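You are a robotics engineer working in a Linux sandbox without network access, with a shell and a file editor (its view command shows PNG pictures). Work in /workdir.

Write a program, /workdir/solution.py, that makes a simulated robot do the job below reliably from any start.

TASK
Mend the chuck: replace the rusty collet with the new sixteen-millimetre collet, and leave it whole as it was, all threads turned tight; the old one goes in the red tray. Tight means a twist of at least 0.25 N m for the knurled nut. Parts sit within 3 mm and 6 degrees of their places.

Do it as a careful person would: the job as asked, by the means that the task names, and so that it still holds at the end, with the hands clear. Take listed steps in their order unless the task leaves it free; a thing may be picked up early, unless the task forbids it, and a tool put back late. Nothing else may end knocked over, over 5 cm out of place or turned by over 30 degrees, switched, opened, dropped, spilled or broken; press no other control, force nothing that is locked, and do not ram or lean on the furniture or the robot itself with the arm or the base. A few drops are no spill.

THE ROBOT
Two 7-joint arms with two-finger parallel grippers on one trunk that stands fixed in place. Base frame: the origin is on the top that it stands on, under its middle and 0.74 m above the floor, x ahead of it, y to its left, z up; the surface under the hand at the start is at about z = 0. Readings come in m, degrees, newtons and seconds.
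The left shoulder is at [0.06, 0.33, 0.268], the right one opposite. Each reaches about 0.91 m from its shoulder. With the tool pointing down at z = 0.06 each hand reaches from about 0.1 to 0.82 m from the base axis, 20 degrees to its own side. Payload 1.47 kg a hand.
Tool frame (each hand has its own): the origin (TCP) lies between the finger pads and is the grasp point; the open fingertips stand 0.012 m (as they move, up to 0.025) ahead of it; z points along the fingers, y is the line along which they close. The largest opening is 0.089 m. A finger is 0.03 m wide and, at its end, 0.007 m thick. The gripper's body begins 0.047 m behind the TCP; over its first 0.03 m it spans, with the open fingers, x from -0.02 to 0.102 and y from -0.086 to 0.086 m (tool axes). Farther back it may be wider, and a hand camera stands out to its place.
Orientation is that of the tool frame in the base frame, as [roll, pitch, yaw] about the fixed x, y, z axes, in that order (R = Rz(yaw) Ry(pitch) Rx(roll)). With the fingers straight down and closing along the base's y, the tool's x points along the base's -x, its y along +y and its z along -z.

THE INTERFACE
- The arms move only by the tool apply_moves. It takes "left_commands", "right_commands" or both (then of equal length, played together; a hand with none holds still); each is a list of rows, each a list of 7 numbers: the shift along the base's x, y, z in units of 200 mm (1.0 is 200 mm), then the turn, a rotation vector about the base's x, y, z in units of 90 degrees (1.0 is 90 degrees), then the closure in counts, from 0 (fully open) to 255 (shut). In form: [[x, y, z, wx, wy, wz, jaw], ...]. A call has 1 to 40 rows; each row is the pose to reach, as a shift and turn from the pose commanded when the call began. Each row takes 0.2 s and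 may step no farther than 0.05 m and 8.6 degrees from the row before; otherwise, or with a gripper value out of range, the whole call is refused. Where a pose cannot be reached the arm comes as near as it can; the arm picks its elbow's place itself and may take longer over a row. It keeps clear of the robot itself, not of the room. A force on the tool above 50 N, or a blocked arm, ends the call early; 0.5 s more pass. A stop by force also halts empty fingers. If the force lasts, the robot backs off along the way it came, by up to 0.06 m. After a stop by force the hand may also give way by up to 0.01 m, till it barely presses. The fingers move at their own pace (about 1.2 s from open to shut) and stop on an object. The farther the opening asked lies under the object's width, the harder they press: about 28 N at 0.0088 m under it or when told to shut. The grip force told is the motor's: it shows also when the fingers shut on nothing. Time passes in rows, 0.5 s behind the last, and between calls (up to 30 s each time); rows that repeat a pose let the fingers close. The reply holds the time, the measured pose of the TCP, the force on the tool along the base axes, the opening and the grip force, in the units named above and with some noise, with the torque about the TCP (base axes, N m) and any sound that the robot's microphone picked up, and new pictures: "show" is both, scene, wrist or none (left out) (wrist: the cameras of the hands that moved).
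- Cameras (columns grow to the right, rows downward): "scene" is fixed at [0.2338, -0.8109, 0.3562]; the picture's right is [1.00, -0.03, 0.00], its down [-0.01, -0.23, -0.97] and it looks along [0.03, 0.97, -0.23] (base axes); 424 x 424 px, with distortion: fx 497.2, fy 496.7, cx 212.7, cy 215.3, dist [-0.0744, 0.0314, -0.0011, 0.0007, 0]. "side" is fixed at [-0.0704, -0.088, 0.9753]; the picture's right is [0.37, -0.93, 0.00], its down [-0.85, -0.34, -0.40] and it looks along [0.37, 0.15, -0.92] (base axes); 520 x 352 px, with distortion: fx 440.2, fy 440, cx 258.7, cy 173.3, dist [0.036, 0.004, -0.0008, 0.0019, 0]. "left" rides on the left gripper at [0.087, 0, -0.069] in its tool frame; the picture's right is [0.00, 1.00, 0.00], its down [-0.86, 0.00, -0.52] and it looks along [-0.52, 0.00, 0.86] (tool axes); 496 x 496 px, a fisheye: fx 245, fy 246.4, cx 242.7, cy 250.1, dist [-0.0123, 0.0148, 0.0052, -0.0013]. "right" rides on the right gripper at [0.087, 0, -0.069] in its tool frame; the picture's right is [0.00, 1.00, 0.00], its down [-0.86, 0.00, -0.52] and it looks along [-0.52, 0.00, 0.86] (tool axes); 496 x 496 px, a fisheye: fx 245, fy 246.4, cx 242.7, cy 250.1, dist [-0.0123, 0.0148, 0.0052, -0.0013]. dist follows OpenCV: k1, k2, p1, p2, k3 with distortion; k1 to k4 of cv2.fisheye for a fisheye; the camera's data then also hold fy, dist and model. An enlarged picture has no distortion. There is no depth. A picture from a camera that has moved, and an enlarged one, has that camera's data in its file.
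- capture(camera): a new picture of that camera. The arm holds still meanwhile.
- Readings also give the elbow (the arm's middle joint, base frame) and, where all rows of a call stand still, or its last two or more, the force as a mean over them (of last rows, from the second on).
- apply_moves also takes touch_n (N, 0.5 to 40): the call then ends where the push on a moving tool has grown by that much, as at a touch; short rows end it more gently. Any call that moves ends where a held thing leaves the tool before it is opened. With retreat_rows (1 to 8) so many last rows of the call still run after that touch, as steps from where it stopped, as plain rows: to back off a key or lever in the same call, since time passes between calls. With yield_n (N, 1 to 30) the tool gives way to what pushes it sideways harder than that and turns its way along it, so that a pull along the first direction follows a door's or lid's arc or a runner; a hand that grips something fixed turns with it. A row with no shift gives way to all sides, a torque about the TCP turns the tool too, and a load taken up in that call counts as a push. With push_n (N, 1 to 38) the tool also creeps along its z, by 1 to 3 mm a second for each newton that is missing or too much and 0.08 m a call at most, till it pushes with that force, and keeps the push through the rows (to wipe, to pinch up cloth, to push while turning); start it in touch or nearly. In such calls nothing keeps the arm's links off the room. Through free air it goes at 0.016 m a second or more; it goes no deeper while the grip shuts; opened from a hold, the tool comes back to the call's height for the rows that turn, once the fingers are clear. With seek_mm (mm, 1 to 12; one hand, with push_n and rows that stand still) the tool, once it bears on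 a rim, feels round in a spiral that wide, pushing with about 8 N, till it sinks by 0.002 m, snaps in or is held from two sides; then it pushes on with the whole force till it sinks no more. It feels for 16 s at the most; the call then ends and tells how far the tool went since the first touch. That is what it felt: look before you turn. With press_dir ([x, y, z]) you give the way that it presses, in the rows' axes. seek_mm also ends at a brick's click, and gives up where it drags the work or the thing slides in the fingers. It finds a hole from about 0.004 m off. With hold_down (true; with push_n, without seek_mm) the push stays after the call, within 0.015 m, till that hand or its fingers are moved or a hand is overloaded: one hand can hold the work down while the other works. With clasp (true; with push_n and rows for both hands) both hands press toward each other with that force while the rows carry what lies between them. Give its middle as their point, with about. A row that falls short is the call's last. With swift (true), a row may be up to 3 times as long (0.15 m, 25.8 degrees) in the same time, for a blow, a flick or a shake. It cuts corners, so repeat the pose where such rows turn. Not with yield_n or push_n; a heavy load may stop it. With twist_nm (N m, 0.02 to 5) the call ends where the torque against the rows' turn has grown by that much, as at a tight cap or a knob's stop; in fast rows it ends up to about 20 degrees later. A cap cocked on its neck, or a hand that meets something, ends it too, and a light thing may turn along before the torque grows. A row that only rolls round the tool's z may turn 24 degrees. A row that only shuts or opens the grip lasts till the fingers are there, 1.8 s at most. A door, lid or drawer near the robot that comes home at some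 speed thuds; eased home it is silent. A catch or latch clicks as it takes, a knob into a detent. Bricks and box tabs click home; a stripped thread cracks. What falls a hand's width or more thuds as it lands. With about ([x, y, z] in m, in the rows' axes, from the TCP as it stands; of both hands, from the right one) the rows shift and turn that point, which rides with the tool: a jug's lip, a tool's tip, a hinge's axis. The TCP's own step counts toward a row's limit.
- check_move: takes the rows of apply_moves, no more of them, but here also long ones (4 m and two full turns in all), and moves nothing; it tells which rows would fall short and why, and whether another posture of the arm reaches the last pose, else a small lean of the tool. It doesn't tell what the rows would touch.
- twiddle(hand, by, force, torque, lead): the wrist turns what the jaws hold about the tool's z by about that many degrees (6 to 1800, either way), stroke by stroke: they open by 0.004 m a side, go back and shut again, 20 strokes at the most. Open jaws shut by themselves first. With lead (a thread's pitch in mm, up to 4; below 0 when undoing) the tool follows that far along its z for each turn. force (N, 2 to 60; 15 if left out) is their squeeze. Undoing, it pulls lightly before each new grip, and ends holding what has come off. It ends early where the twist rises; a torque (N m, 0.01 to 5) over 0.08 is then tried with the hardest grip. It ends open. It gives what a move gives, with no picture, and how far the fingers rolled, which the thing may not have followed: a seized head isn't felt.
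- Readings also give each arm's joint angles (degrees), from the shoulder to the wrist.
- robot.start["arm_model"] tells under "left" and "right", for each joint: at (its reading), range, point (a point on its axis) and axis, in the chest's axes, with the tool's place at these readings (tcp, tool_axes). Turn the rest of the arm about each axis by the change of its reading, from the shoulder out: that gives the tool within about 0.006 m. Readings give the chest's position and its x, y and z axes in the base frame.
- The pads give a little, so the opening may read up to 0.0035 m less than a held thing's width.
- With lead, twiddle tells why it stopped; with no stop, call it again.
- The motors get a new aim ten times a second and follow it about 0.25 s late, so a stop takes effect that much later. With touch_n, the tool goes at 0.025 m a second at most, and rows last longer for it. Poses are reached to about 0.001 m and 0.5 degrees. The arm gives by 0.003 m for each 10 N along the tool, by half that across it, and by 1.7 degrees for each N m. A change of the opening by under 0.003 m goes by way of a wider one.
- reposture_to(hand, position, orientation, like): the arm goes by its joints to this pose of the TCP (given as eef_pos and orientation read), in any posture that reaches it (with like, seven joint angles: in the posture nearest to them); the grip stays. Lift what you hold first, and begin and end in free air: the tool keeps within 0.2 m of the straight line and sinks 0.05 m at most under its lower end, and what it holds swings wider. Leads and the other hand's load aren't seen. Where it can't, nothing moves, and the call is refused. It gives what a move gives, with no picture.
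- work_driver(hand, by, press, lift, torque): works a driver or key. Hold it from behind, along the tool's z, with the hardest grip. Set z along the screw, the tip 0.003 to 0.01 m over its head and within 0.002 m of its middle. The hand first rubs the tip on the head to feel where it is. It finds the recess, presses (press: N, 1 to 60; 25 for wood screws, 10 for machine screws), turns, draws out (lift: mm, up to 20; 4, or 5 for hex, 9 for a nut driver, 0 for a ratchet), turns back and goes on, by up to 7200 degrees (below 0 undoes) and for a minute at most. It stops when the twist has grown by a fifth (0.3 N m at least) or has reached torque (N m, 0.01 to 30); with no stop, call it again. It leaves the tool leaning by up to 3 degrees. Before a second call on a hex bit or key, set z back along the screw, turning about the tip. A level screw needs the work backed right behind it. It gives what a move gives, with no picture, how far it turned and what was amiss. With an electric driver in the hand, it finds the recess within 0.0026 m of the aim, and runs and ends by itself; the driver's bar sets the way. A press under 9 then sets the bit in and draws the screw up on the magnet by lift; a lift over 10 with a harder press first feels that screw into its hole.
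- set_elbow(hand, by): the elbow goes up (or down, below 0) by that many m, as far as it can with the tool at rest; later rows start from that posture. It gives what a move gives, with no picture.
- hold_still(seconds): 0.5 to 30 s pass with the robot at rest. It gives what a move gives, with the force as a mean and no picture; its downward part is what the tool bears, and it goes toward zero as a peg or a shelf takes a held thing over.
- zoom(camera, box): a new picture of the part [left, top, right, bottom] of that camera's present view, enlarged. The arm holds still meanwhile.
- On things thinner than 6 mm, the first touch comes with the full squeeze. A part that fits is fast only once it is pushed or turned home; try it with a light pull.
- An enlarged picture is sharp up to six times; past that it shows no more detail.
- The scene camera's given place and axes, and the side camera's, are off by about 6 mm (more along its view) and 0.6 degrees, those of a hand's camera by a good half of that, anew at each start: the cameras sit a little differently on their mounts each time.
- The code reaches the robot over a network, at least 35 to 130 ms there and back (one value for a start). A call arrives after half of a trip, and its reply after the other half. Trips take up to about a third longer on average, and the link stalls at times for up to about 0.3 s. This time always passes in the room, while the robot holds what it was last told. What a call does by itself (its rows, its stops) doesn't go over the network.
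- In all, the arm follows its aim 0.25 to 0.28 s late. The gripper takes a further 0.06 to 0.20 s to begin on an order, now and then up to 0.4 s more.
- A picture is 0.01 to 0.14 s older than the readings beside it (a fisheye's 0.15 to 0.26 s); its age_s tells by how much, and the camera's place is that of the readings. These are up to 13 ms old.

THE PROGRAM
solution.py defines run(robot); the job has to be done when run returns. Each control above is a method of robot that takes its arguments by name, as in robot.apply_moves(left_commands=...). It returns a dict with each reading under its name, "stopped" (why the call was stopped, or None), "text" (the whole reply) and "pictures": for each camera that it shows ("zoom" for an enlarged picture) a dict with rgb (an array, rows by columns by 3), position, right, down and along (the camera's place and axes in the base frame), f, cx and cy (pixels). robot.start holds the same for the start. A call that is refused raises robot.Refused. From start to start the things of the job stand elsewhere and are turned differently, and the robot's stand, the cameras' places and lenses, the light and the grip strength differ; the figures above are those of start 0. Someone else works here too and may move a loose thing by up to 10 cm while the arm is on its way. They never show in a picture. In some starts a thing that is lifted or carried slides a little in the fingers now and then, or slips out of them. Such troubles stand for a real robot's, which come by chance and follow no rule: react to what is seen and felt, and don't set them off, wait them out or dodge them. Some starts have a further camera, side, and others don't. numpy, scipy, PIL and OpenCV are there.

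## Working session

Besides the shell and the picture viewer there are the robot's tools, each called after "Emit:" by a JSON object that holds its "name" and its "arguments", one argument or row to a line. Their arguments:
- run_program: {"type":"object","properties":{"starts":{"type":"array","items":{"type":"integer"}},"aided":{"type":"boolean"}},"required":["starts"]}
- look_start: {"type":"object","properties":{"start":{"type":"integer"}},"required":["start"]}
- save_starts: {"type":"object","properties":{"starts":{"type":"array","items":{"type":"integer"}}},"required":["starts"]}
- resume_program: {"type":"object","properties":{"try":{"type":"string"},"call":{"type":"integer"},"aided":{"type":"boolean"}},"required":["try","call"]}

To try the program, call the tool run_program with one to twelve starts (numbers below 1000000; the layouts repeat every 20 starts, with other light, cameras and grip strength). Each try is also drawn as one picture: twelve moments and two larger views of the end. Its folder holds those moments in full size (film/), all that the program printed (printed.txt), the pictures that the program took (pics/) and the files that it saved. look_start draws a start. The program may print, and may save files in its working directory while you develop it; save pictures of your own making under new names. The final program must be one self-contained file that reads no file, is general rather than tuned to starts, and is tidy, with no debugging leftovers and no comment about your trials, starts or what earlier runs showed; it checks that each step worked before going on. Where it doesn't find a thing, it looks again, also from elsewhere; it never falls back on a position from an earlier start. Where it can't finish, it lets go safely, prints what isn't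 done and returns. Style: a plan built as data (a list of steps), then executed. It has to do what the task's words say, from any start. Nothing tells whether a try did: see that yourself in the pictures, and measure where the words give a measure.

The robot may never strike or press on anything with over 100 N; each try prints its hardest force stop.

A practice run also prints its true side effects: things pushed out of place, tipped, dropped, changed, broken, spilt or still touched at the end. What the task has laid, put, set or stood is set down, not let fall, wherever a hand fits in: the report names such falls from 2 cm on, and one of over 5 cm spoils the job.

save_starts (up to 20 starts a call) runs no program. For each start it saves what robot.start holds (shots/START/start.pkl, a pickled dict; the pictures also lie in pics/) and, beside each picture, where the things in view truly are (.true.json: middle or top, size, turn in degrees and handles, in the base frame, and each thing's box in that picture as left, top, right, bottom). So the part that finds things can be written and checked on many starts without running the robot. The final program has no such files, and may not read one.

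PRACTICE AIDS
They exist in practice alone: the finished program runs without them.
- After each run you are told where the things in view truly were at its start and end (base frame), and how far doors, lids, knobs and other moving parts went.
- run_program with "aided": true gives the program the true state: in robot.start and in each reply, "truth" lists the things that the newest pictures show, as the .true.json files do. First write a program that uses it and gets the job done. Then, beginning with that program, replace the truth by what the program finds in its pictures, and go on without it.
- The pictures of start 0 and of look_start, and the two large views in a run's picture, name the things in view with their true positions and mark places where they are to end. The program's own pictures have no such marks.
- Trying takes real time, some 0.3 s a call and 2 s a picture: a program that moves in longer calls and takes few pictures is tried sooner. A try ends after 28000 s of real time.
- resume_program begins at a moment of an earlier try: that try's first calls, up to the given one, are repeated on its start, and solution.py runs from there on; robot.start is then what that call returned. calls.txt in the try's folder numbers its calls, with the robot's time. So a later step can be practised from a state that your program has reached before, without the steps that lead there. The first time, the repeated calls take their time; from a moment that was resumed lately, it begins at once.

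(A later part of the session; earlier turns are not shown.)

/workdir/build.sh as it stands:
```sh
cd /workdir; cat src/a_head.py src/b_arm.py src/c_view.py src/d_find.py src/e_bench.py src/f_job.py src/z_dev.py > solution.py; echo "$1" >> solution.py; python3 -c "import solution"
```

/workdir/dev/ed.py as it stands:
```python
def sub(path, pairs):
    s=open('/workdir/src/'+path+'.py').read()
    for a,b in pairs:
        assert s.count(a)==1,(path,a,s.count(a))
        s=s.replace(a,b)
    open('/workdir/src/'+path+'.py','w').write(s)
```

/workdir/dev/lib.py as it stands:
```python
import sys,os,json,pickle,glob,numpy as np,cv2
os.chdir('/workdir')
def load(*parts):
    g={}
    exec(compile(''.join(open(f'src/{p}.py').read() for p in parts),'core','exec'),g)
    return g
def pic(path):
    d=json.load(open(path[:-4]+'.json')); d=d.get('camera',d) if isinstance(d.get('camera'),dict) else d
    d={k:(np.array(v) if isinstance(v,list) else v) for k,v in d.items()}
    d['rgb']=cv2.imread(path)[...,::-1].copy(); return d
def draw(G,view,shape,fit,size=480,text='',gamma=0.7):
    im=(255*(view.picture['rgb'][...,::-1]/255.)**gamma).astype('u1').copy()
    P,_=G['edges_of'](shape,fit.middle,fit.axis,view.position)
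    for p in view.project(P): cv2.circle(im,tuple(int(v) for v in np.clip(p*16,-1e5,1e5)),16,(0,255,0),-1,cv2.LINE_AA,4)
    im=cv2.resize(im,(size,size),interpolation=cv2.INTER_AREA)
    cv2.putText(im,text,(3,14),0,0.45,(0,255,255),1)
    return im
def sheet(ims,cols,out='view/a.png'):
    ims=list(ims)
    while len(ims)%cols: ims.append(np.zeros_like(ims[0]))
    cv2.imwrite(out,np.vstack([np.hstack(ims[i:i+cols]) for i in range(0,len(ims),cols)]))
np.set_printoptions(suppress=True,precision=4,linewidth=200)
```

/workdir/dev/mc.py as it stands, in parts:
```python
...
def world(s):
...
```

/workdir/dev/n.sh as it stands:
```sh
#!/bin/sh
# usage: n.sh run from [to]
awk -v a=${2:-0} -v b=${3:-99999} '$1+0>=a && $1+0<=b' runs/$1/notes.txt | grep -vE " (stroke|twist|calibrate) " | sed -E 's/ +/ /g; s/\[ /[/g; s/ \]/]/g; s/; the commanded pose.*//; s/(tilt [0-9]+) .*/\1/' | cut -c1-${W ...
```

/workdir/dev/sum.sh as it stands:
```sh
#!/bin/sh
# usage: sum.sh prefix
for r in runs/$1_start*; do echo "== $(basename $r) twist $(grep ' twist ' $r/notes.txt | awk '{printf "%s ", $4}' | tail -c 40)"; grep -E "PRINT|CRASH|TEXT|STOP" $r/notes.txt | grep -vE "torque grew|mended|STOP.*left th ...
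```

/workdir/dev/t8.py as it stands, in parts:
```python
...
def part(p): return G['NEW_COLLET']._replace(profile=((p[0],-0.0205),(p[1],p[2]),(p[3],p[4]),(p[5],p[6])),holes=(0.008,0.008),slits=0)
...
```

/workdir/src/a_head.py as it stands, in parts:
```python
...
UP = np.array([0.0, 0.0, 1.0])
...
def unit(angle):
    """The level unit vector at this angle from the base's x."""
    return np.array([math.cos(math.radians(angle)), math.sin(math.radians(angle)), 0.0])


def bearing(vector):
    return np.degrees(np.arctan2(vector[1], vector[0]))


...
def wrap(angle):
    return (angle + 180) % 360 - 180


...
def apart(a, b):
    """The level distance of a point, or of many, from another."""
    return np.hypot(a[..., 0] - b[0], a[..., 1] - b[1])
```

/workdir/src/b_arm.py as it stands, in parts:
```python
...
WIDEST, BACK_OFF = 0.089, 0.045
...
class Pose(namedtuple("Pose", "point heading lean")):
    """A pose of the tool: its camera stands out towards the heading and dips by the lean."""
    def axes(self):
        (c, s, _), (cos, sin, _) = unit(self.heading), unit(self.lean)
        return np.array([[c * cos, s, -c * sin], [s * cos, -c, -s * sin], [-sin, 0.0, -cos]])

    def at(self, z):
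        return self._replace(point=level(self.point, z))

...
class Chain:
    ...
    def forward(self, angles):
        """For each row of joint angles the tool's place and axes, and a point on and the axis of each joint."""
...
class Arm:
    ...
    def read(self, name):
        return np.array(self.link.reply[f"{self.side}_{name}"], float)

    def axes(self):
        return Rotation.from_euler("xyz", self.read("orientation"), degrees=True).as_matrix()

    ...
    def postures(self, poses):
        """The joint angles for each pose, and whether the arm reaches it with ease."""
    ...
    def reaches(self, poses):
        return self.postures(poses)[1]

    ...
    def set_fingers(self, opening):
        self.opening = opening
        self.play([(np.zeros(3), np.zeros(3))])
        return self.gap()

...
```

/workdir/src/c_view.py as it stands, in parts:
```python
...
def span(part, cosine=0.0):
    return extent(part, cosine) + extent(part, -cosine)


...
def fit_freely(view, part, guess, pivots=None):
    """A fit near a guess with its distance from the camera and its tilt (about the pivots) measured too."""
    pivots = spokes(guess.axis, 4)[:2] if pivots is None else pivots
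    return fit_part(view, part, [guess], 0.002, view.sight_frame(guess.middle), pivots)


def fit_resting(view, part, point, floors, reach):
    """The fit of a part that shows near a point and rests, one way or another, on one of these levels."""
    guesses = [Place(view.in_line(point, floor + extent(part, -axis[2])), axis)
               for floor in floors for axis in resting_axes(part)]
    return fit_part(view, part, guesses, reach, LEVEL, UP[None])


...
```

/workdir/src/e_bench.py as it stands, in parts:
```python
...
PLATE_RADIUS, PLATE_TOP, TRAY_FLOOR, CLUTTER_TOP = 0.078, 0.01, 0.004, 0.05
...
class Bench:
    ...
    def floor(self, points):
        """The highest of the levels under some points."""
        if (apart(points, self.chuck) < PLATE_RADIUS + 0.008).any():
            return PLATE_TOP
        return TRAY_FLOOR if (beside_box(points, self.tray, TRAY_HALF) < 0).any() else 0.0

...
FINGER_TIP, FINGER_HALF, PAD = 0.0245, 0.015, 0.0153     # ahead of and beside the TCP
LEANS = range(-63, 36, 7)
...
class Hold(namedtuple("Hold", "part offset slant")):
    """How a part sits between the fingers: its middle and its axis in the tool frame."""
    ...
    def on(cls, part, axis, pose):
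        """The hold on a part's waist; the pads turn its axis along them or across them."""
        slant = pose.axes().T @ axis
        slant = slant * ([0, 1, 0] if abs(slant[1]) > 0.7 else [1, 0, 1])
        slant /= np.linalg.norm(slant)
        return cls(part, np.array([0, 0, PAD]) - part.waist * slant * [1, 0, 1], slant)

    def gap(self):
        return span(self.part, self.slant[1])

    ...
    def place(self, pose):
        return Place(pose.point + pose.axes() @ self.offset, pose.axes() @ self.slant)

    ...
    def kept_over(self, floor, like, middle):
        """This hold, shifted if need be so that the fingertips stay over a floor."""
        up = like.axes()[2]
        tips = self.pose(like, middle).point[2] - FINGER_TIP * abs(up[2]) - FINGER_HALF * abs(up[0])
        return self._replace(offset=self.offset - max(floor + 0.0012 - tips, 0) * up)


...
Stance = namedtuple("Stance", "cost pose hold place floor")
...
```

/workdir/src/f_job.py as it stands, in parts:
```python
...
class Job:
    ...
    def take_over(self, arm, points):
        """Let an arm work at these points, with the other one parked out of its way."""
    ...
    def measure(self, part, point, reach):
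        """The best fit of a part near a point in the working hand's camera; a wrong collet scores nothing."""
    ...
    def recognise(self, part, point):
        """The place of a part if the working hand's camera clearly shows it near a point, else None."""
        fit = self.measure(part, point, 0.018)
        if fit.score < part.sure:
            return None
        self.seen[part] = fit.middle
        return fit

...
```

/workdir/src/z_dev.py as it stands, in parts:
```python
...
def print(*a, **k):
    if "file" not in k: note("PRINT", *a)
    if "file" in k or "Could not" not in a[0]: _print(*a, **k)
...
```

View /workdir/view/a.png

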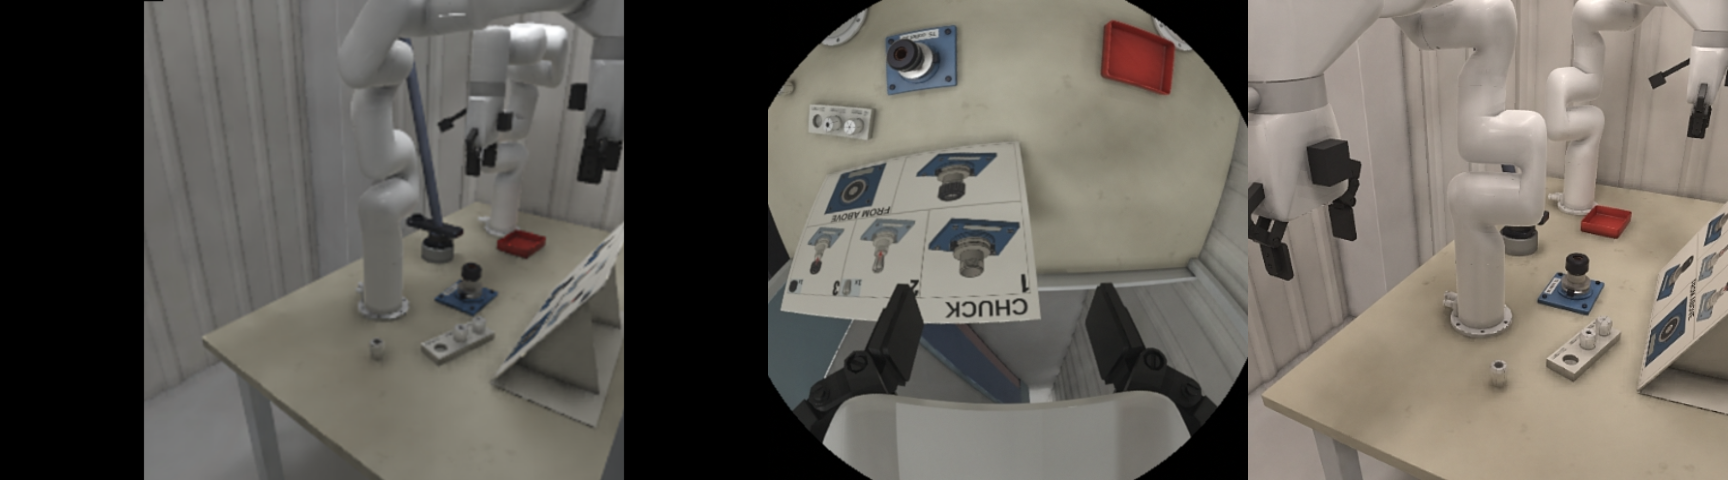

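```bash
cd /workdir && for f in runs/03*/joints.txt; do awk '$1>12 && $2=="l"' $f | grep -E "\[ ?-?0\.[0-9]+ +0\.(4[2-9]|5[0-9]?) +0\.[0-9 ]+\]$" | head -2 | sed "s|^|$(echo $f | cut -c6-16) |"; done; python3 - <<'E'
import sys; sys.path.insert(0,'/workdir/dev')
sys.argv=['x']
from mc import *
arms,b,T=world(11)
a=arms[1]; print(a.read('elbow'), a.chain.forward(a.read('joint angles')[None])[2][0,3])
for r in (0.22,0.24,0.26,0.28):
  for z in (0.03,0.08,0.16,0.25):
    ang,ok=a.postures([Pose(a.base+r*unit(-70)+z*UP,-70,0)]); print(r,z,round(ang[0,1]),a.chain.forward(ang)[2][0,3].round(3),end=' | ')
  print()
E
```

```text
030_start11 203.7 l apply [0.176 0.227 0.114] [-180.   21.  -42.] [ 54 -39 -13 168  -8  72   8] [-0.01  0.45  0.53]
030_start11 209.5 l apply [0.176 0.227 0.07 ] [180.  21. -42.] [ 55 -31 -16 171  -9  60   7] [0.01 0.42 0.55]
032_start14 24.6 l apply [0.277 0.132 0.147] [ 180.    0. -142.] [ 53 -30 -11 158  -7  52 -94] [0.01 0.42 0.55]
032_start14 60.8 l apply [0.28  0.13  0.141] [-180.    0. -177.] [  63  -29  -21  158  -13   50 -125] [0.03 0.43 0.55]
036_start51 186.1 l apply [0.21  0.178 0.119] [-180.   -1.  -45.] [ 46 -51  -1 176  -1  54   1] [-0.08  0.47  0.49]
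036_start51 187.9 l apply [0.204 0.189 0.117] [-179.   -1.  -46.] [ 43 -55   3 177   2  57  -2] [-0.1   0.47  0.48]
036_start54 63.8 l apply [0.282 0.132 0.14 ] [-180.    0. -177.] [  63  -29  -22  158  -14   50 -124] [0.03 0.43 0.55]
036_start54 64.8 l apply [0.281 0.13  0.14 ] [-180.    0. -177.] [  63  -29  -22  158  -14   50 -124] [0.03 0.43 0.55]
036_start55 327.1 l apply [0.384 0.274 0.419] [180.  -0. -10.] [ 51 -31 -28 110 -14  98  15] [0.01 0.43 0.54]
[0.1025 0.2893 0.5582] [0.0992 0.2892 0.5604]
0.22 0.03 -23 [0.037 0.392 0.559] | 0.22 0.08 -39 [0.011 0.464 0.529] | 0.22 0.16 -52 [-0.007  0.515  0.492] | 0.22 0.25 -54 [-0.011  0.524  0.482] | 
0.24 0.03 -18 [0.047 0.367 0.563] | 0.24 0.08 -32 [0.022 0.435 0.544] | 0.24 0.16 -45 [0.001 0.491 0.512] | 0.24 0.25 -49 [-0.004  0.506  0.5  ] | 
0.26 0.03 -13 [0.054 0.345 0.565] | 0.26 0.08 -27 [0.031 0.409 0.554] | 0.26 0.16 -39 [0.01  0.467 0.528] | 0.26 0.25 -44 [0.003 0.487 0.515] | 
0.28 0.03 -9 [0.061 0.326 0.566] | 0.28 0.08 -21 [0.04  0.385 0.56 ] | 0.28 0.16 -34 [0.019 0.444 0.54 ] | 0.28 0.25 -39 [0.01  0.467 0.528] | 
```

```bash
cd /workdir && python3 - <<'E'
import sys,re; sys.path.insert(0,'dev')
from ed import sub
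sub('b_arm',[('''    def backed(self):''','''    def ahead(self, distance):
        """The point so far along the fingers from the TCP."""
        return self.point + distance * self.axes()[:, 2]

    def backed(self):'''),
('''    def reaches(self, poses):
        return self.postures(poses)[1]
''','''    def reaches(self, poses):
        return self.postures(poses)[1]

    def elbows(self, poses):
        return self.chain.forward(np.nan_to_num(self.postures(poses)[0]))[2][:, 3]
''')])
sub('e_bench',[
('''PLATE_RADIUS, PLATE_TOP, TRAY_FLOOR, CLUTTER_TOP = 0.078, 0.01, 0.004, 0.05''','''PLATE_RADIUS, PLATE_TOP, TRAY_FLOOR, BLOCK_TOP, CLUTTER_TOP = 0.078, 0.01, 0.004, 0.02, 0.05'''),
('''# bearing and distance
''','''# bearing and distance
ELBOW_FENCE = 0.455                                             # along y
'''),
('''LEANS = range(-63, 36, 7)
''','''LEANS = range(-63, 36, 7)
SLACK, ASIDE = 0.014, 0.01           # of the open fingers round a part; of a grip that dodges a neighbour
'''),
('''        return self.gap() + 0.018''','''        return self.gap() + SLACK'''),
('''(span(part, axis @ across) + 0.018)''','''(span(part, axis @ across) + SLACK)'''),
('''        headings = outward + np.arange(-135, 136, 15) if abs(axis[2]) > 0.9 else bearing(axis) + np.arange(0, 360, 90)
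''','''        headings, manners = outward + np.arange(-135, 136, 15), [(lean, 0.0) for lean in LEANS]
        if abs(axis[2]) < 0.9:
            headings, manners = bearing(axis) + np.arange(0, 360, 90), manners + [(0, -ASIDE), (0, ASIDE)]
'''),
('''            doubts = sum(apart(old.point, middle) < 0.035 and abs(wrap(2 * (old.heading - heading))) < 50
                         for old in self.failed)
            for lean in LEANS:
                pose = Pose(middle, heading, lean)
                plain = Hold.on(part, axis, pose)
                hold = plain.kept_over(floor, pose, middle)
''','''            failed = [old.ahead(PAD) for old in self.failed if abs(wrap(2 * (old.heading - heading))) < 50]
            for lean, aside in manners:
                pose = Pose(middle, heading, lean)
                plain = Hold.on(part, axis, pose)
                hold = plain._replace(offset=plain.offset + [aside, 0, 0]).kept_over(floor, pose, middle)
                pose = hold.pose(pose, middle)
                doubt = sum(0.1 * np.exp(-(apart(pose.ahead(PAD), old) / 0.012) ** 2) for old in failed)
'''),
('''                yield Stance(strain + 0.02 * doubts, hold.pose(pose, middle), hold, place, floor)''','''                yield Stance(strain + doubt, pose, hold, place, floor)'''),
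('''            poses = [stance.pose for stance in stances]
            stances = compress(stances, arm.reaches(poses) & arm.reaches([pose.backed() for pose in poses]))
''','''            poses, backed = zip(*((stance.pose, stance.pose.backed()) for stance in stances))
            elbows = arm.elbows([pose.at(0.16) for pose in backed])
            stances = compress(stances, arm.reaches(poses) & arm.reaches(backed) & (elbows[:, 1] < ELBOW_FENCE))
'''),
])
sub('f_job',[
('''        other = self.left if arm is self.right else self.right
''','''        other = self.left if arm is self.right else self.right
        points = points + [arm.pose().ahead(-WRIST_BACK)]
'''),
('''            fit = fit_resting(view, part, point, {self.bench.floor(point[None]), 0.0}, reach)
            if 0.7 < fit.score / part.sure < 1.2:
                propped = fit_freely(view, part, fit_freely(view, part, fit))
                fit = propped if propped.score > fit.score + 0.25 * part.sure else fit
''','''            near = np.linalg.norm(view.position - point) < 0.25          # heights cannot be told from afar
            fit = fit_resting(view, part, point, {self.bench.floor(point[None]), 0.0, near * BLOCK_TOP}, reach)
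            if 0.7 < fit.score / part.sure < 1.2:
                propped = fit_freely(view, part, fit_freely(view, part, fit))
                if propped.score > fit.score + 0.25 * part.sure:
                    fit = propped if near else fit._replace(score=propped.score)
'''),
('''    def recognise(self, part, point):''','''    def recognise(self, part, point, reach=0.018):'''),
('''self.measure(part, point, 0.018)''','''self.measure(part, point, reach)'''),
('''self.take_over(arm, [goal.middle])''','''self.take_over(arm, [goal.middle, stance.pose.ahead(-WRIST_BACK)])'''),
('''self.take_over(arm, [place.middle, goal.middle])''','''self.take_over(arm, [place.middle, goal.middle, grip.pose.ahead(-WRIST_BACK)])'''),
('''            planned, place = place, self.recognise(part, place.middle)
''','''            planned, place = place, self.recognise(part, place.middle) or self.recognise(part, place.middle, 0.035)
'''),
('''arm.set_fingers(min(arm.gap() + 0.018, WIDEST))''','''arm.set_fingers(min(arm.gap() + SLACK, WIDEST))'''),
])
sub('b_arm',[('WIDEST, BACK_OFF = 0.089, 0.045','WIDEST, BACK_OFF, WRIST_BACK = 0.089, 0.045, 0.3')])
E
sh build.sh "PATIENCE=700; INJECT=0.5; SEED=5; LIMIT=1"; (timeout 250 python3 dev/mc.py 2 5 c 0 6 7 10 11 > /tmp/a.txt & timeout 250 python3 dev/mc.py 2 5 n 8 12 14 16 19 > /tmp/b.txt; wait); cat /tmp/a.txt /tmp/b.txt
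```

```text
0 38s G lG lG G lG
6 24s G G lG G lG
7 19s lG lG G lG G
10 15s G lG lG G G
11 29s !no hand gets a@[ 0.16 -0.35]-162/0 lG lG G G
8 41s lG lG G lG lG
12 43s G lG lG lG lG
14 49s lG lG lG lG ilG
16 34s lG lG lG lG lG
19 42s lG lG lG lG lG
```

Emit:
{"name": "run_program", "arguments": {
  "starts": [51,55],
  "aided": true
}}

```text
start 51: the program ran to its end; ended at 501 s after 295 calls; force stops 0; side effects: none; picture: runs/037_start51/film.png
truly, at the start (base frame, m): sixteen-millimetre collet middle [0.173, -0.483, 0.021], turned -90.0 degrees; knurled nut middle [0.205, -0.16, 0.083], turned -90.0 degrees; rusty collet middle [0.205, -0.16, 0.072], turned -90.0 degrees; red tray top [0.175, 0.23, 0.004], turned -93.0 degrees; collet leaflet middle [0.471, -0.189, 0.133], turned -85.0 degrees; four-millimetre collet middle [0.301, -0.29, 0.029], turned -106.0 degrees
truly, at the end (base frame, m): sixteen-millimetre collet middle [0.205, -0.16, 0.072], turned 11.0 degrees; knurled nut middle [0.205, -0.16, 0.082], turned -172.0 degrees; rusty collet middle [0.201, 0.18, 0.018], turned -111.0 degrees; red tray top [0.175, 0.229, 0.004], turned -93.0 degrees; collet leaflet middle [0.471, -0.189, 0.133], turned -85.0 degrees; four-millimetre collet middle [0.301, -0.29, 0.029], turned -106.0 degrees; ten-millimetre collet middle [0.286, -0.342, 0.029], turned -89.0 degrees; scrap tray middle [0.175, 0.229, 0.016], turned -93.0 degrees
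The chuck is mended.

start 55: the program ran to its end; ended at 477 s after 250 calls; force stops 0; side effects: none; picture: runs/037_start55/film.png
truly, at the start (base frame, m): sixteen-millimetre collet middle [0.289, -0.083, 0.021], turned -13.0 degrees; knurled nut middle [0.305, 0.04, 0.083], turned -90.0 degrees; rusty collet middle [0.305, 0.04, 0.072], turned -90.0 degrees; red tray top [0.388, 0.39, 0.004], turned -84.0 degrees; collet leaflet middle [0.588, 0.063, 0.133], turned -79.0 degrees; ten-millimetre collet middle [0.194, -0.142, 0.029], turned -47.0 degrees; four-millimetre collet middle [0.17, -0.093, 0.029], turned -64.0 degrees; collet block middle [0.19, -0.144, 0.01], turned -64.0 degrees; scrap tray middle [0.388, 0.39, 0.016], turned -84.0 degrees
truly, at the end (base frame, m): sixteen-millimetre collet middle [0.304, 0.041, 0.072], turned -150.0 degrees; knurled nut middle [0.305, 0.04, 0.082], turned 21.0 degrees; rusty collet middle [0.389, 0.393, 0.025], turned -30.0 degrees; red tray top [0.388, 0.39, 0.004], turned -84.0 degrees; ten-millimetre collet middle [0.194, -0.142, 0.029], turned -47.0 degrees; four-millimetre collet middle [0.17, -0.093, 0.029], turned -64.0 degrees; scrap tray middle [0.388, 0.39, 0.016], turned -84.0 degrees; collet block middle [0.19, -0.144, 0.01], turned -64.0 degrees; collet leaflet middle [0.588, 0.063, 0.133], turned -79.0 degrees
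The chuck is mended.
```

```bash
cd /workdir; sh dev/sum.sh 037 | head -50
```

```text
== 037_start51 twist  0.29 0.2 0.19 0.02 0.08 0.43 0.48 0.59 
153.2 l unscrew the nut and set it aside: the left arm was stopped: the held thing left the tool.
266.6 l STOP stopped in row 2 (left hand): the arm was blocked (forearm on something outside)
266.6 l TEXT ['the left forearm leant on something, up to 31 N']
268.1 l TEXT ['the left forearm leant on something, up to 34 N']
268.1 l put the rusty collet in the red tray: the left arm was stopped: the held thing left the tool.
269.3 l TEXT ['the left forearm leant on something, up to 33 N']
271.1 l STOP stopped in row 3 (left hand): the arm was blocked (forearm on something outside)
271.1 l TEXT ['the left forearm leant on something, up to 56 N']
271.1 l let go: the arm was blocked (forearm on something outside)
== 037_start55 twist  0.33 0.42 0.3 0.32 0.08 0.05 0.09 0.55 
128.2 r unscrew the nut and set it aside: the right arm was stopped: the held thing left the tool.
205.7 l seat the new collet in the chuck: the left arm was stopped: the held thing left the tool.
```

```bash
cd /workdir; ls; wc -l src/*.py; cat build.sh; sh dev/n.sh 037_start51 230 275
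```

```text
build.sh
dev
old
pics
runs
shots
solution.py
src
start0
view
   51 src/a_head.py
  226 src/b_arm.py
  229 src/c_view.py
  141 src/d_find.py
  254 src/e_bench.py
  561 src/f_job.py
   72 src/z_dev.py
 1534 total
cd /workdir; cat src/a_head.py src/b_arm.py src/c_view.py src/d_find.py src/e_bench.py src/f_job.py src/z_dev.py > solution.py; echo "$1" >> solution.py; python3 -c "import solution"
231.4 l in hand nut [0.2423 -0.0023 0.0547] ax [0. 0. 1.] s 0.59 err [1.3 -0.3 0.7] tilt 0
236.3 l lower [-0.0001 -0.0003 0.0011] -0.0 [0.7 -0.1 -1.6]
241.2 l see rusty collet [0.2069 -0.1603 0.0713] ax [0.04 -0.02 1.] s 1.09 err [0.9 0.7 -0.7] tilt 0
241.2 l step put the rusty collet in the red tray
243.7 l see rusty collet [0.2063 -0.1597 0.0703] ax [0.05 -0.03 1.] s 1.07 err [0.3 1.3 -1.7] tilt 0
243.7 l move left [0.2084 -0.166 0.1074] h-73 l21 [0.175 0.231 0.0245] ax [0. 0. 1.] s 1.00 True
249.0 l see rusty collet [0.2076 -0.1606 0.0712] ax [-0.01 -0.01 1.] s 1.13 err [1.6 0.4 -0.8] tilt 0
257.0 l gap 0.0308 28.1 [1. 0.4 0.]
266.6 l STOP stopped in row 2 (left hand): the arm was blocked (forearm on something outside)
266.6 l TEXT ['the left forearm leant on something, up to 31 N']
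268.1 l TEXT ['the left forearm leant on something, up to 34 N']
268.1 l INJECTED drop rusty collet [0.2088 0.1767 0.1209] h-46 l21
268.1 l PRINT Could not put the rusty collet in the red tray: the left arm was stopped: the held thing left the tool.
269.3 l TEXT ['the left forearm leant on something, up to 33 N']
271.1 l STOP stopped in row 3 (left hand): the arm was blocked (forearm on something outside)
271.1 l TEXT ['the left forearm leant on something, up to 56 N']
271.1 l PRINT Could not let go: the left arm was stopped: stopped in row 3 (left hand): the arm was blocked (forearm on something outside)
271.1 l step put the rusty collet in the red tray
```

```bash
cd /workdir; cat src/a_head.py src/b_arm.py
```

```text
"""Replace the rusty collet of the chuck by the new 16 mm collet.

Lengths are in metres and angles in degrees, in the robot's base frame.
"""
import math
from collections import namedtuple
from itertools import compress, product

import cv2
import numpy as np
from scipy import ndimage
from scipy.spatial.transform import Rotation

UP = np.array([0.0, 0.0, 1.0])


class Trouble(Exception):
    """A step did not go as expected."""


def unit(angle):
    """The level unit vector at this angle from the base's x."""
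    return np.array([math.cos(math.radians(angle)), math.sin(math.radians(angle)), 0.0])


def bearing(vector):
    return np.degrees(np.arctan2(vector[1], vector[0]))


def tilted(tilt, heading):
    """The upright unit vector after it is tipped by the tilt towards the heading."""
    return np.sin(np.radians(tilt)) * unit(heading) + np.cos(np.radians(tilt)) * UP


def angle_between(a, b):
    return np.degrees(np.arccos(np.clip(a @ b, -1, 1)))


def wrap(angle):
    return (angle + 180) % 360 - 180


def level(point, z=0.0):
    """The point at height z over or under this one."""
    return np.array([point[0], point[1], z])


def apart(a, b):
    """The level distance of a point, or of many, from another."""
    return np.hypot(a[..., 0] - b[0], a[..., 1] - b[1])


# ---------------------------------------------------------------- the arms

WIDEST, BACK_OFF, WRIST_BACK = 0.089, 0.045, 0.3
HAND_BALLS = np.array([          # x, y, z and radius in the tool frame
    [0.087, 0.0, -0.069, 0.024], [0.055, 0.0, -0.1, 0.02],
    [0.0, 0.025, -0.1, 0.035], [0.0, -0.025, -0.1, 0.035],
    [0.0, 0.0, -0.15, 0.055], [0.0, 0.0, -0.21, 0.05], [0.0, 0.0, -0.27, 0.055]])
FINGER_BALLS = np.array([        # the same, with y counted from the pad
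    [0.008, 0.004, 0.016, 0.008], [-0.008, 0.004, 0.016, 0.008],
    [0.0, 0.008, -0.008, 0.016], [0.0, 0.02, -0.045, 0.022]])
TIPS, WRIST = [0, 4], -4         # which of an arm's balls are the fingertips and the wrist


class Pose(namedtuple("Pose", "point heading lean")):
    """A pose of the tool: its camera stands out towards the heading and dips by the lean."""

    def axes(self):
        (c, s, _), (cos, sin, _) = unit(self.heading), unit(self.lean)
        return np.array([[c * cos, s, -c * sin], [s * cos, -c, -s * sin], [-sin, 0.0, -cos]])

    def at(self, z):
        return self._replace(point=level(self.point, z))

    def shifted(self, shift):
        return self._replace(point=self.point + shift)

    def ahead(self, distance):
        """The point so far along the fingers from the TCP."""
        return self.point + distance * self.axes()[:, 2]

    def backed(self):
        """The pose from which the hand looks at a grip and goes in for it."""
        return self.shifted(BACK_OFF * tilted(self.lean / 2, self.heading))


class Link:
    """The robot with its newest readings."""

    def __init__(self, robot):
        self.robot = robot
        self.reply = dict(robot.start)
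        self.knocks = 0          # how often an arm was stopped on a way that should have been free

    def call(self, control, **arguments):
        try:
            self.reply.update(getattr(self.robot, control)(**arguments))
        except self.robot.Refused as refusal:
            raise Trouble(f"{control} was refused: {refusal}")
        return self.reply


class Chain:
    """The joints of one arm."""

    def __init__(self, start, side):
        model = start["arm_model"][side]
        chest, origin = np.array(start["chest axes"]), np.array(start["chest position"])
        self.zero = np.array(model["at"])
        self.points = np.array(model["point"]) @ chest + origin
        self.axes = np.array(model["axis"]) @ chest
        self.tcp = np.array(model["tcp"]) @ chest + origin
        self.tool = (np.array(model["tool_axes"]) @ chest).T

    def forward(self, angles):
        """For each row of joint angles the tool's place and axes, and a point on and the axis of each joint."""
        whole, shift, points, axes = np.tile(np.eye(3), (len(angles), 1, 1)), 0.0, [], []
        for angle, point, axis in zip((angles - self.zero).T, self.points, self.axes):
            points.append(whole @ point + shift)
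            axes.append(whole @ axis)
            whole = whole @ Rotation.from_rotvec(np.outer(angle, axis), degrees=True).as_matrix()
            shift = points[-1] - whole @ point
        return whole @ self.tcp + shift, whole @ self.tool, np.stack(points, 1), np.stack(axes, 1)

    def inverse(self, poses, guesses):
        """Joint angles for each pose, with the third joint as in its guess; NaN where there are none."""
        places, goals = np.array([pose.point for pose in poses]), np.array([pose.axes() for pose in poses])
        angles, free, open_rows = np.array(guesses, float), [0, 1, 3, 4, 5, 6], np.arange(len(poses))
        for _ in range(16):
            tcp, tool, points, axes = self.forward(angles[open_rows])
            turn = Rotation.from_matrix(goals[open_rows] @ tool.swapaxes(1, 2)).as_rotvec()
            error = np.hstack([places[open_rows] - tcp, 0.3 * turn])[..., None]
            slope = np.dstack([np.cross(axes, tcp[:, None] - points), 0.3 * axes])[:, free]
            step = np.degrees(np.linalg.solve(slope @ slope.swapaxes(1, 2) + 1e-4 * np.eye(6), slope @ error))[..., 0]
            angles[np.ix_(open_rows, free)] += step * 25 / np.abs(step).max(1, keepdims=True).clip(min=25)
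            open_rows = open_rows[np.abs(error).max((1, 2)) > 5e-4]
            if not len(open_rows):
                break
        angles[open_rows] = np.nan
        return angles


class Arm:
    """One arm with its gripper and camera. It always works with the elbow over its column."""

    def __init__(self, link, side):
        self.link, self.side = link, side
        self.sign = 1 if side == "right" else -1
        self.chain = Chain(link.reply, side)
        self.base = level(self.chain.points[0])
        self.opening = WIDEST

    def read(self, name):
        return np.array(self.link.reply[f"{self.side}_{name}"], float)

    def axes(self):
        return Rotation.from_euler("xyz", self.read("orientation"), degrees=True).as_matrix()

    def pose(self):
        x, y, z = self.axes().T
        return Pose(self.read("eef_pos"), bearing([-y[1], y[0]]), np.degrees(np.arctan2(-x[2], -z[2])))

    def gap(self):
        return float(self.read("finger_gap"))

    def outward(self, point):
        """The direction from the arm's column to the point."""
        return bearing(point - self.base)

    def inward(self, point):
        """The same, counted towards the other arm."""
        return self.sign * self.outward(point)

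    def postures(self, poses):
        """The joint angles for each pose, and whether the arm reaches it with ease."""
        outward = np.array([self.outward(pose.point) for pose in poses])
        wrist = -self.sign * wrap([pose.heading for pose in poses] - outward)
        flat = np.array([max(-pose.lean, 0) / 60 for pose in poses])     # a flat hand needs the elbow's help
        elbow = 35 * flat * np.sin(np.radians(wrist))
        guesses = np.broadcast_arrays(self.sign * outward - elbow, 0, elbow, 130, 0, 50, wrist)
        angles = self.chain.inverse(poses, np.transpose(guesses))
        within = (angles[:, [1, 3, 4, 5]] > (-42, 40, -100, -80)) & (angles[:, [1, 3, 4, 5]] < (100, 174, 100, 180))
        return angles, within.all(1) & (np.abs(angles[:, 6]) < 142 + 24 * flat)

    def reaches(self, poses):
        return self.postures(poses)[1]

    def elbows(self, poses):
        return self.chain.forward(np.nan_to_num(self.postures(poses)[0]))[2][:, 3]

    def balls(self, poses, openings):
        """Centres, a row for each pose, and radii of balls that fill the hand and, roughly, the forearm."""
        balls = np.vstack([FINGER_BALLS, FINGER_BALLS * [1, -1, 1, 1], HAND_BALLS])
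        sides = np.repeat([0.5, -0.5, 0.0], [len(FINGER_BALLS), len(FINGER_BALLS), len(HAND_BALLS)])
        local = balls[:, :3] + np.outer(openings, sides)[..., None] * [0, 1, 0]
        centres = np.array([[pose.point] for pose in poses]) + local @ np.array([pose.axes().T for pose in poses])
        forearm = np.linspace(centres[:, -1], level(self.base, 0.56), 6, axis=1)[:, 1:4]
        return np.hstack([centres, forearm]), np.r_[balls[:, 3], [0.05] * 3]

    def between(self, start, end, stride):
        """Poses from start to end, swinging round the column."""
        def polar(pose):
            outward = self.outward(pose.point)
            return np.array([apart(pose.point, self.base), outward, pose.point[2],
                             wrap(pose.heading - outward), pose.lean])

        a, b = polar(start), polar(end)
        reach, swing, rise, roll, lean = b - a
        length = np.linalg.norm([reach, np.radians(swing) * max(a[0], b[0]), rise])
        count = int(np.ceil(max(length / stride, np.hypot(swing + roll, lean) / 7.5, 1e-6)))
        return [Pose(self.base + r * unit(outward) + z * UP, outward + heading, lean)
                for r, outward, z, heading, lean in np.linspace(a, b, count + 1)[1:]]

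    def play(self, rows, **options):
        """Play rows of shift and rotation vector; tells why they were stopped, if so."""
        closure = 255 * (1 - self.opening / WIDEST)
        rows = [[float(v) for v in (*np.divide(shift, 0.2), *np.divide(turn, 90), closure)]
                for shift, turn in rows]
        return self.link.call("apply_moves", **{f"{self.side}_commands": rows}, **options)["stopped"]

    def follow(self, poses, **options):
        for first in range(0, len(poses), 20):
            here, axes = self.read("eef_pos"), self.axes()
            rows = [(pose.point - here, Rotation.from_matrix(pose.axes() @ axes.T).as_rotvec(degrees=True))
                    for pose in poses[first:first + 20]]
            stopped = self.play(rows + rows[-1:], **options)
            if stopped:
                return stopped
        return None

    def move(self, *stations, stride=0.04):
        """Go through the stations in free air."""
        starts = (self.pose(),) + stations
        stopped = self.follow([pose for a, b in zip(starts, stations) for pose in self.between(a, b, stride)])
        if stopped:
            self.link.knocks += "left the tool" not in stopped
            raise Trouble(f"the {self.side} arm was stopped: {stopped}")
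        if np.linalg.norm(self.read("eef_pos") - stations[-1].point) > 0.012:
            raise Trouble(f"the {self.side} arm fell short")

    def settle(self, pose):
        """Reach a pose near by as exactly as the arm can."""
        for _ in range(2):
            if np.linalg.norm(self.read("eef_pos") - pose.point) < 0.0007:
                return
            self.move(pose, stride=0.015)

    def feel(self, shift, force):
        """Go straight and slowly until something resists; tells whether something did."""
        shares = np.linspace(0, 1, int(np.linalg.norm(shift) / 0.004) + 2)[1:]
        return bool(self.play([(shift * share, np.zeros(3)) for share in shares], touch_n=force))

    def roll(self, angle, rise=0.0, stride=22.5, **options):
        """Turn about the upright; tells whether the twist stopped it."""
        shares = np.linspace(0, 1, int(np.ceil(abs(angle) / stride)) + 1)[1:]
        return bool(self.play([(UP * rise * share, UP * angle * share) for share in shares], **options))

    def set_fingers(self, opening):
        self.opening = opening
        self.play([(np.zeros(3), np.zeros(3))])
        return self.gap()

    def centre_elbow(self):
        """Bring the elbow back over the column if it has wandered to one side."""
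        wrist = self.chain.forward(self.read("joint angles")[None])[2][0, 5]
        if abs((self.read("elbow") - self.base) @ unit(self.outward(wrist) + 90)) > 0.045:
            self.link.call("set_elbow", hand=self.side, by=0.1)

    def reposture(self, pose):
        """Swing by the joints to the easy posture for a pose high over the table."""
        self.link.call("reposture_to", hand=self.side, position=pose.point.tolist(),
                       orientation=[180.0, float(pose.lean), float(wrap(pose.heading))],
                       like=self.postures([pose])[0][0].tolist())
        if self.link.reply["stopped"]:
            raise Trouble(f"the {self.side} arm was stopped: {self.link.reply['stopped']}")
```

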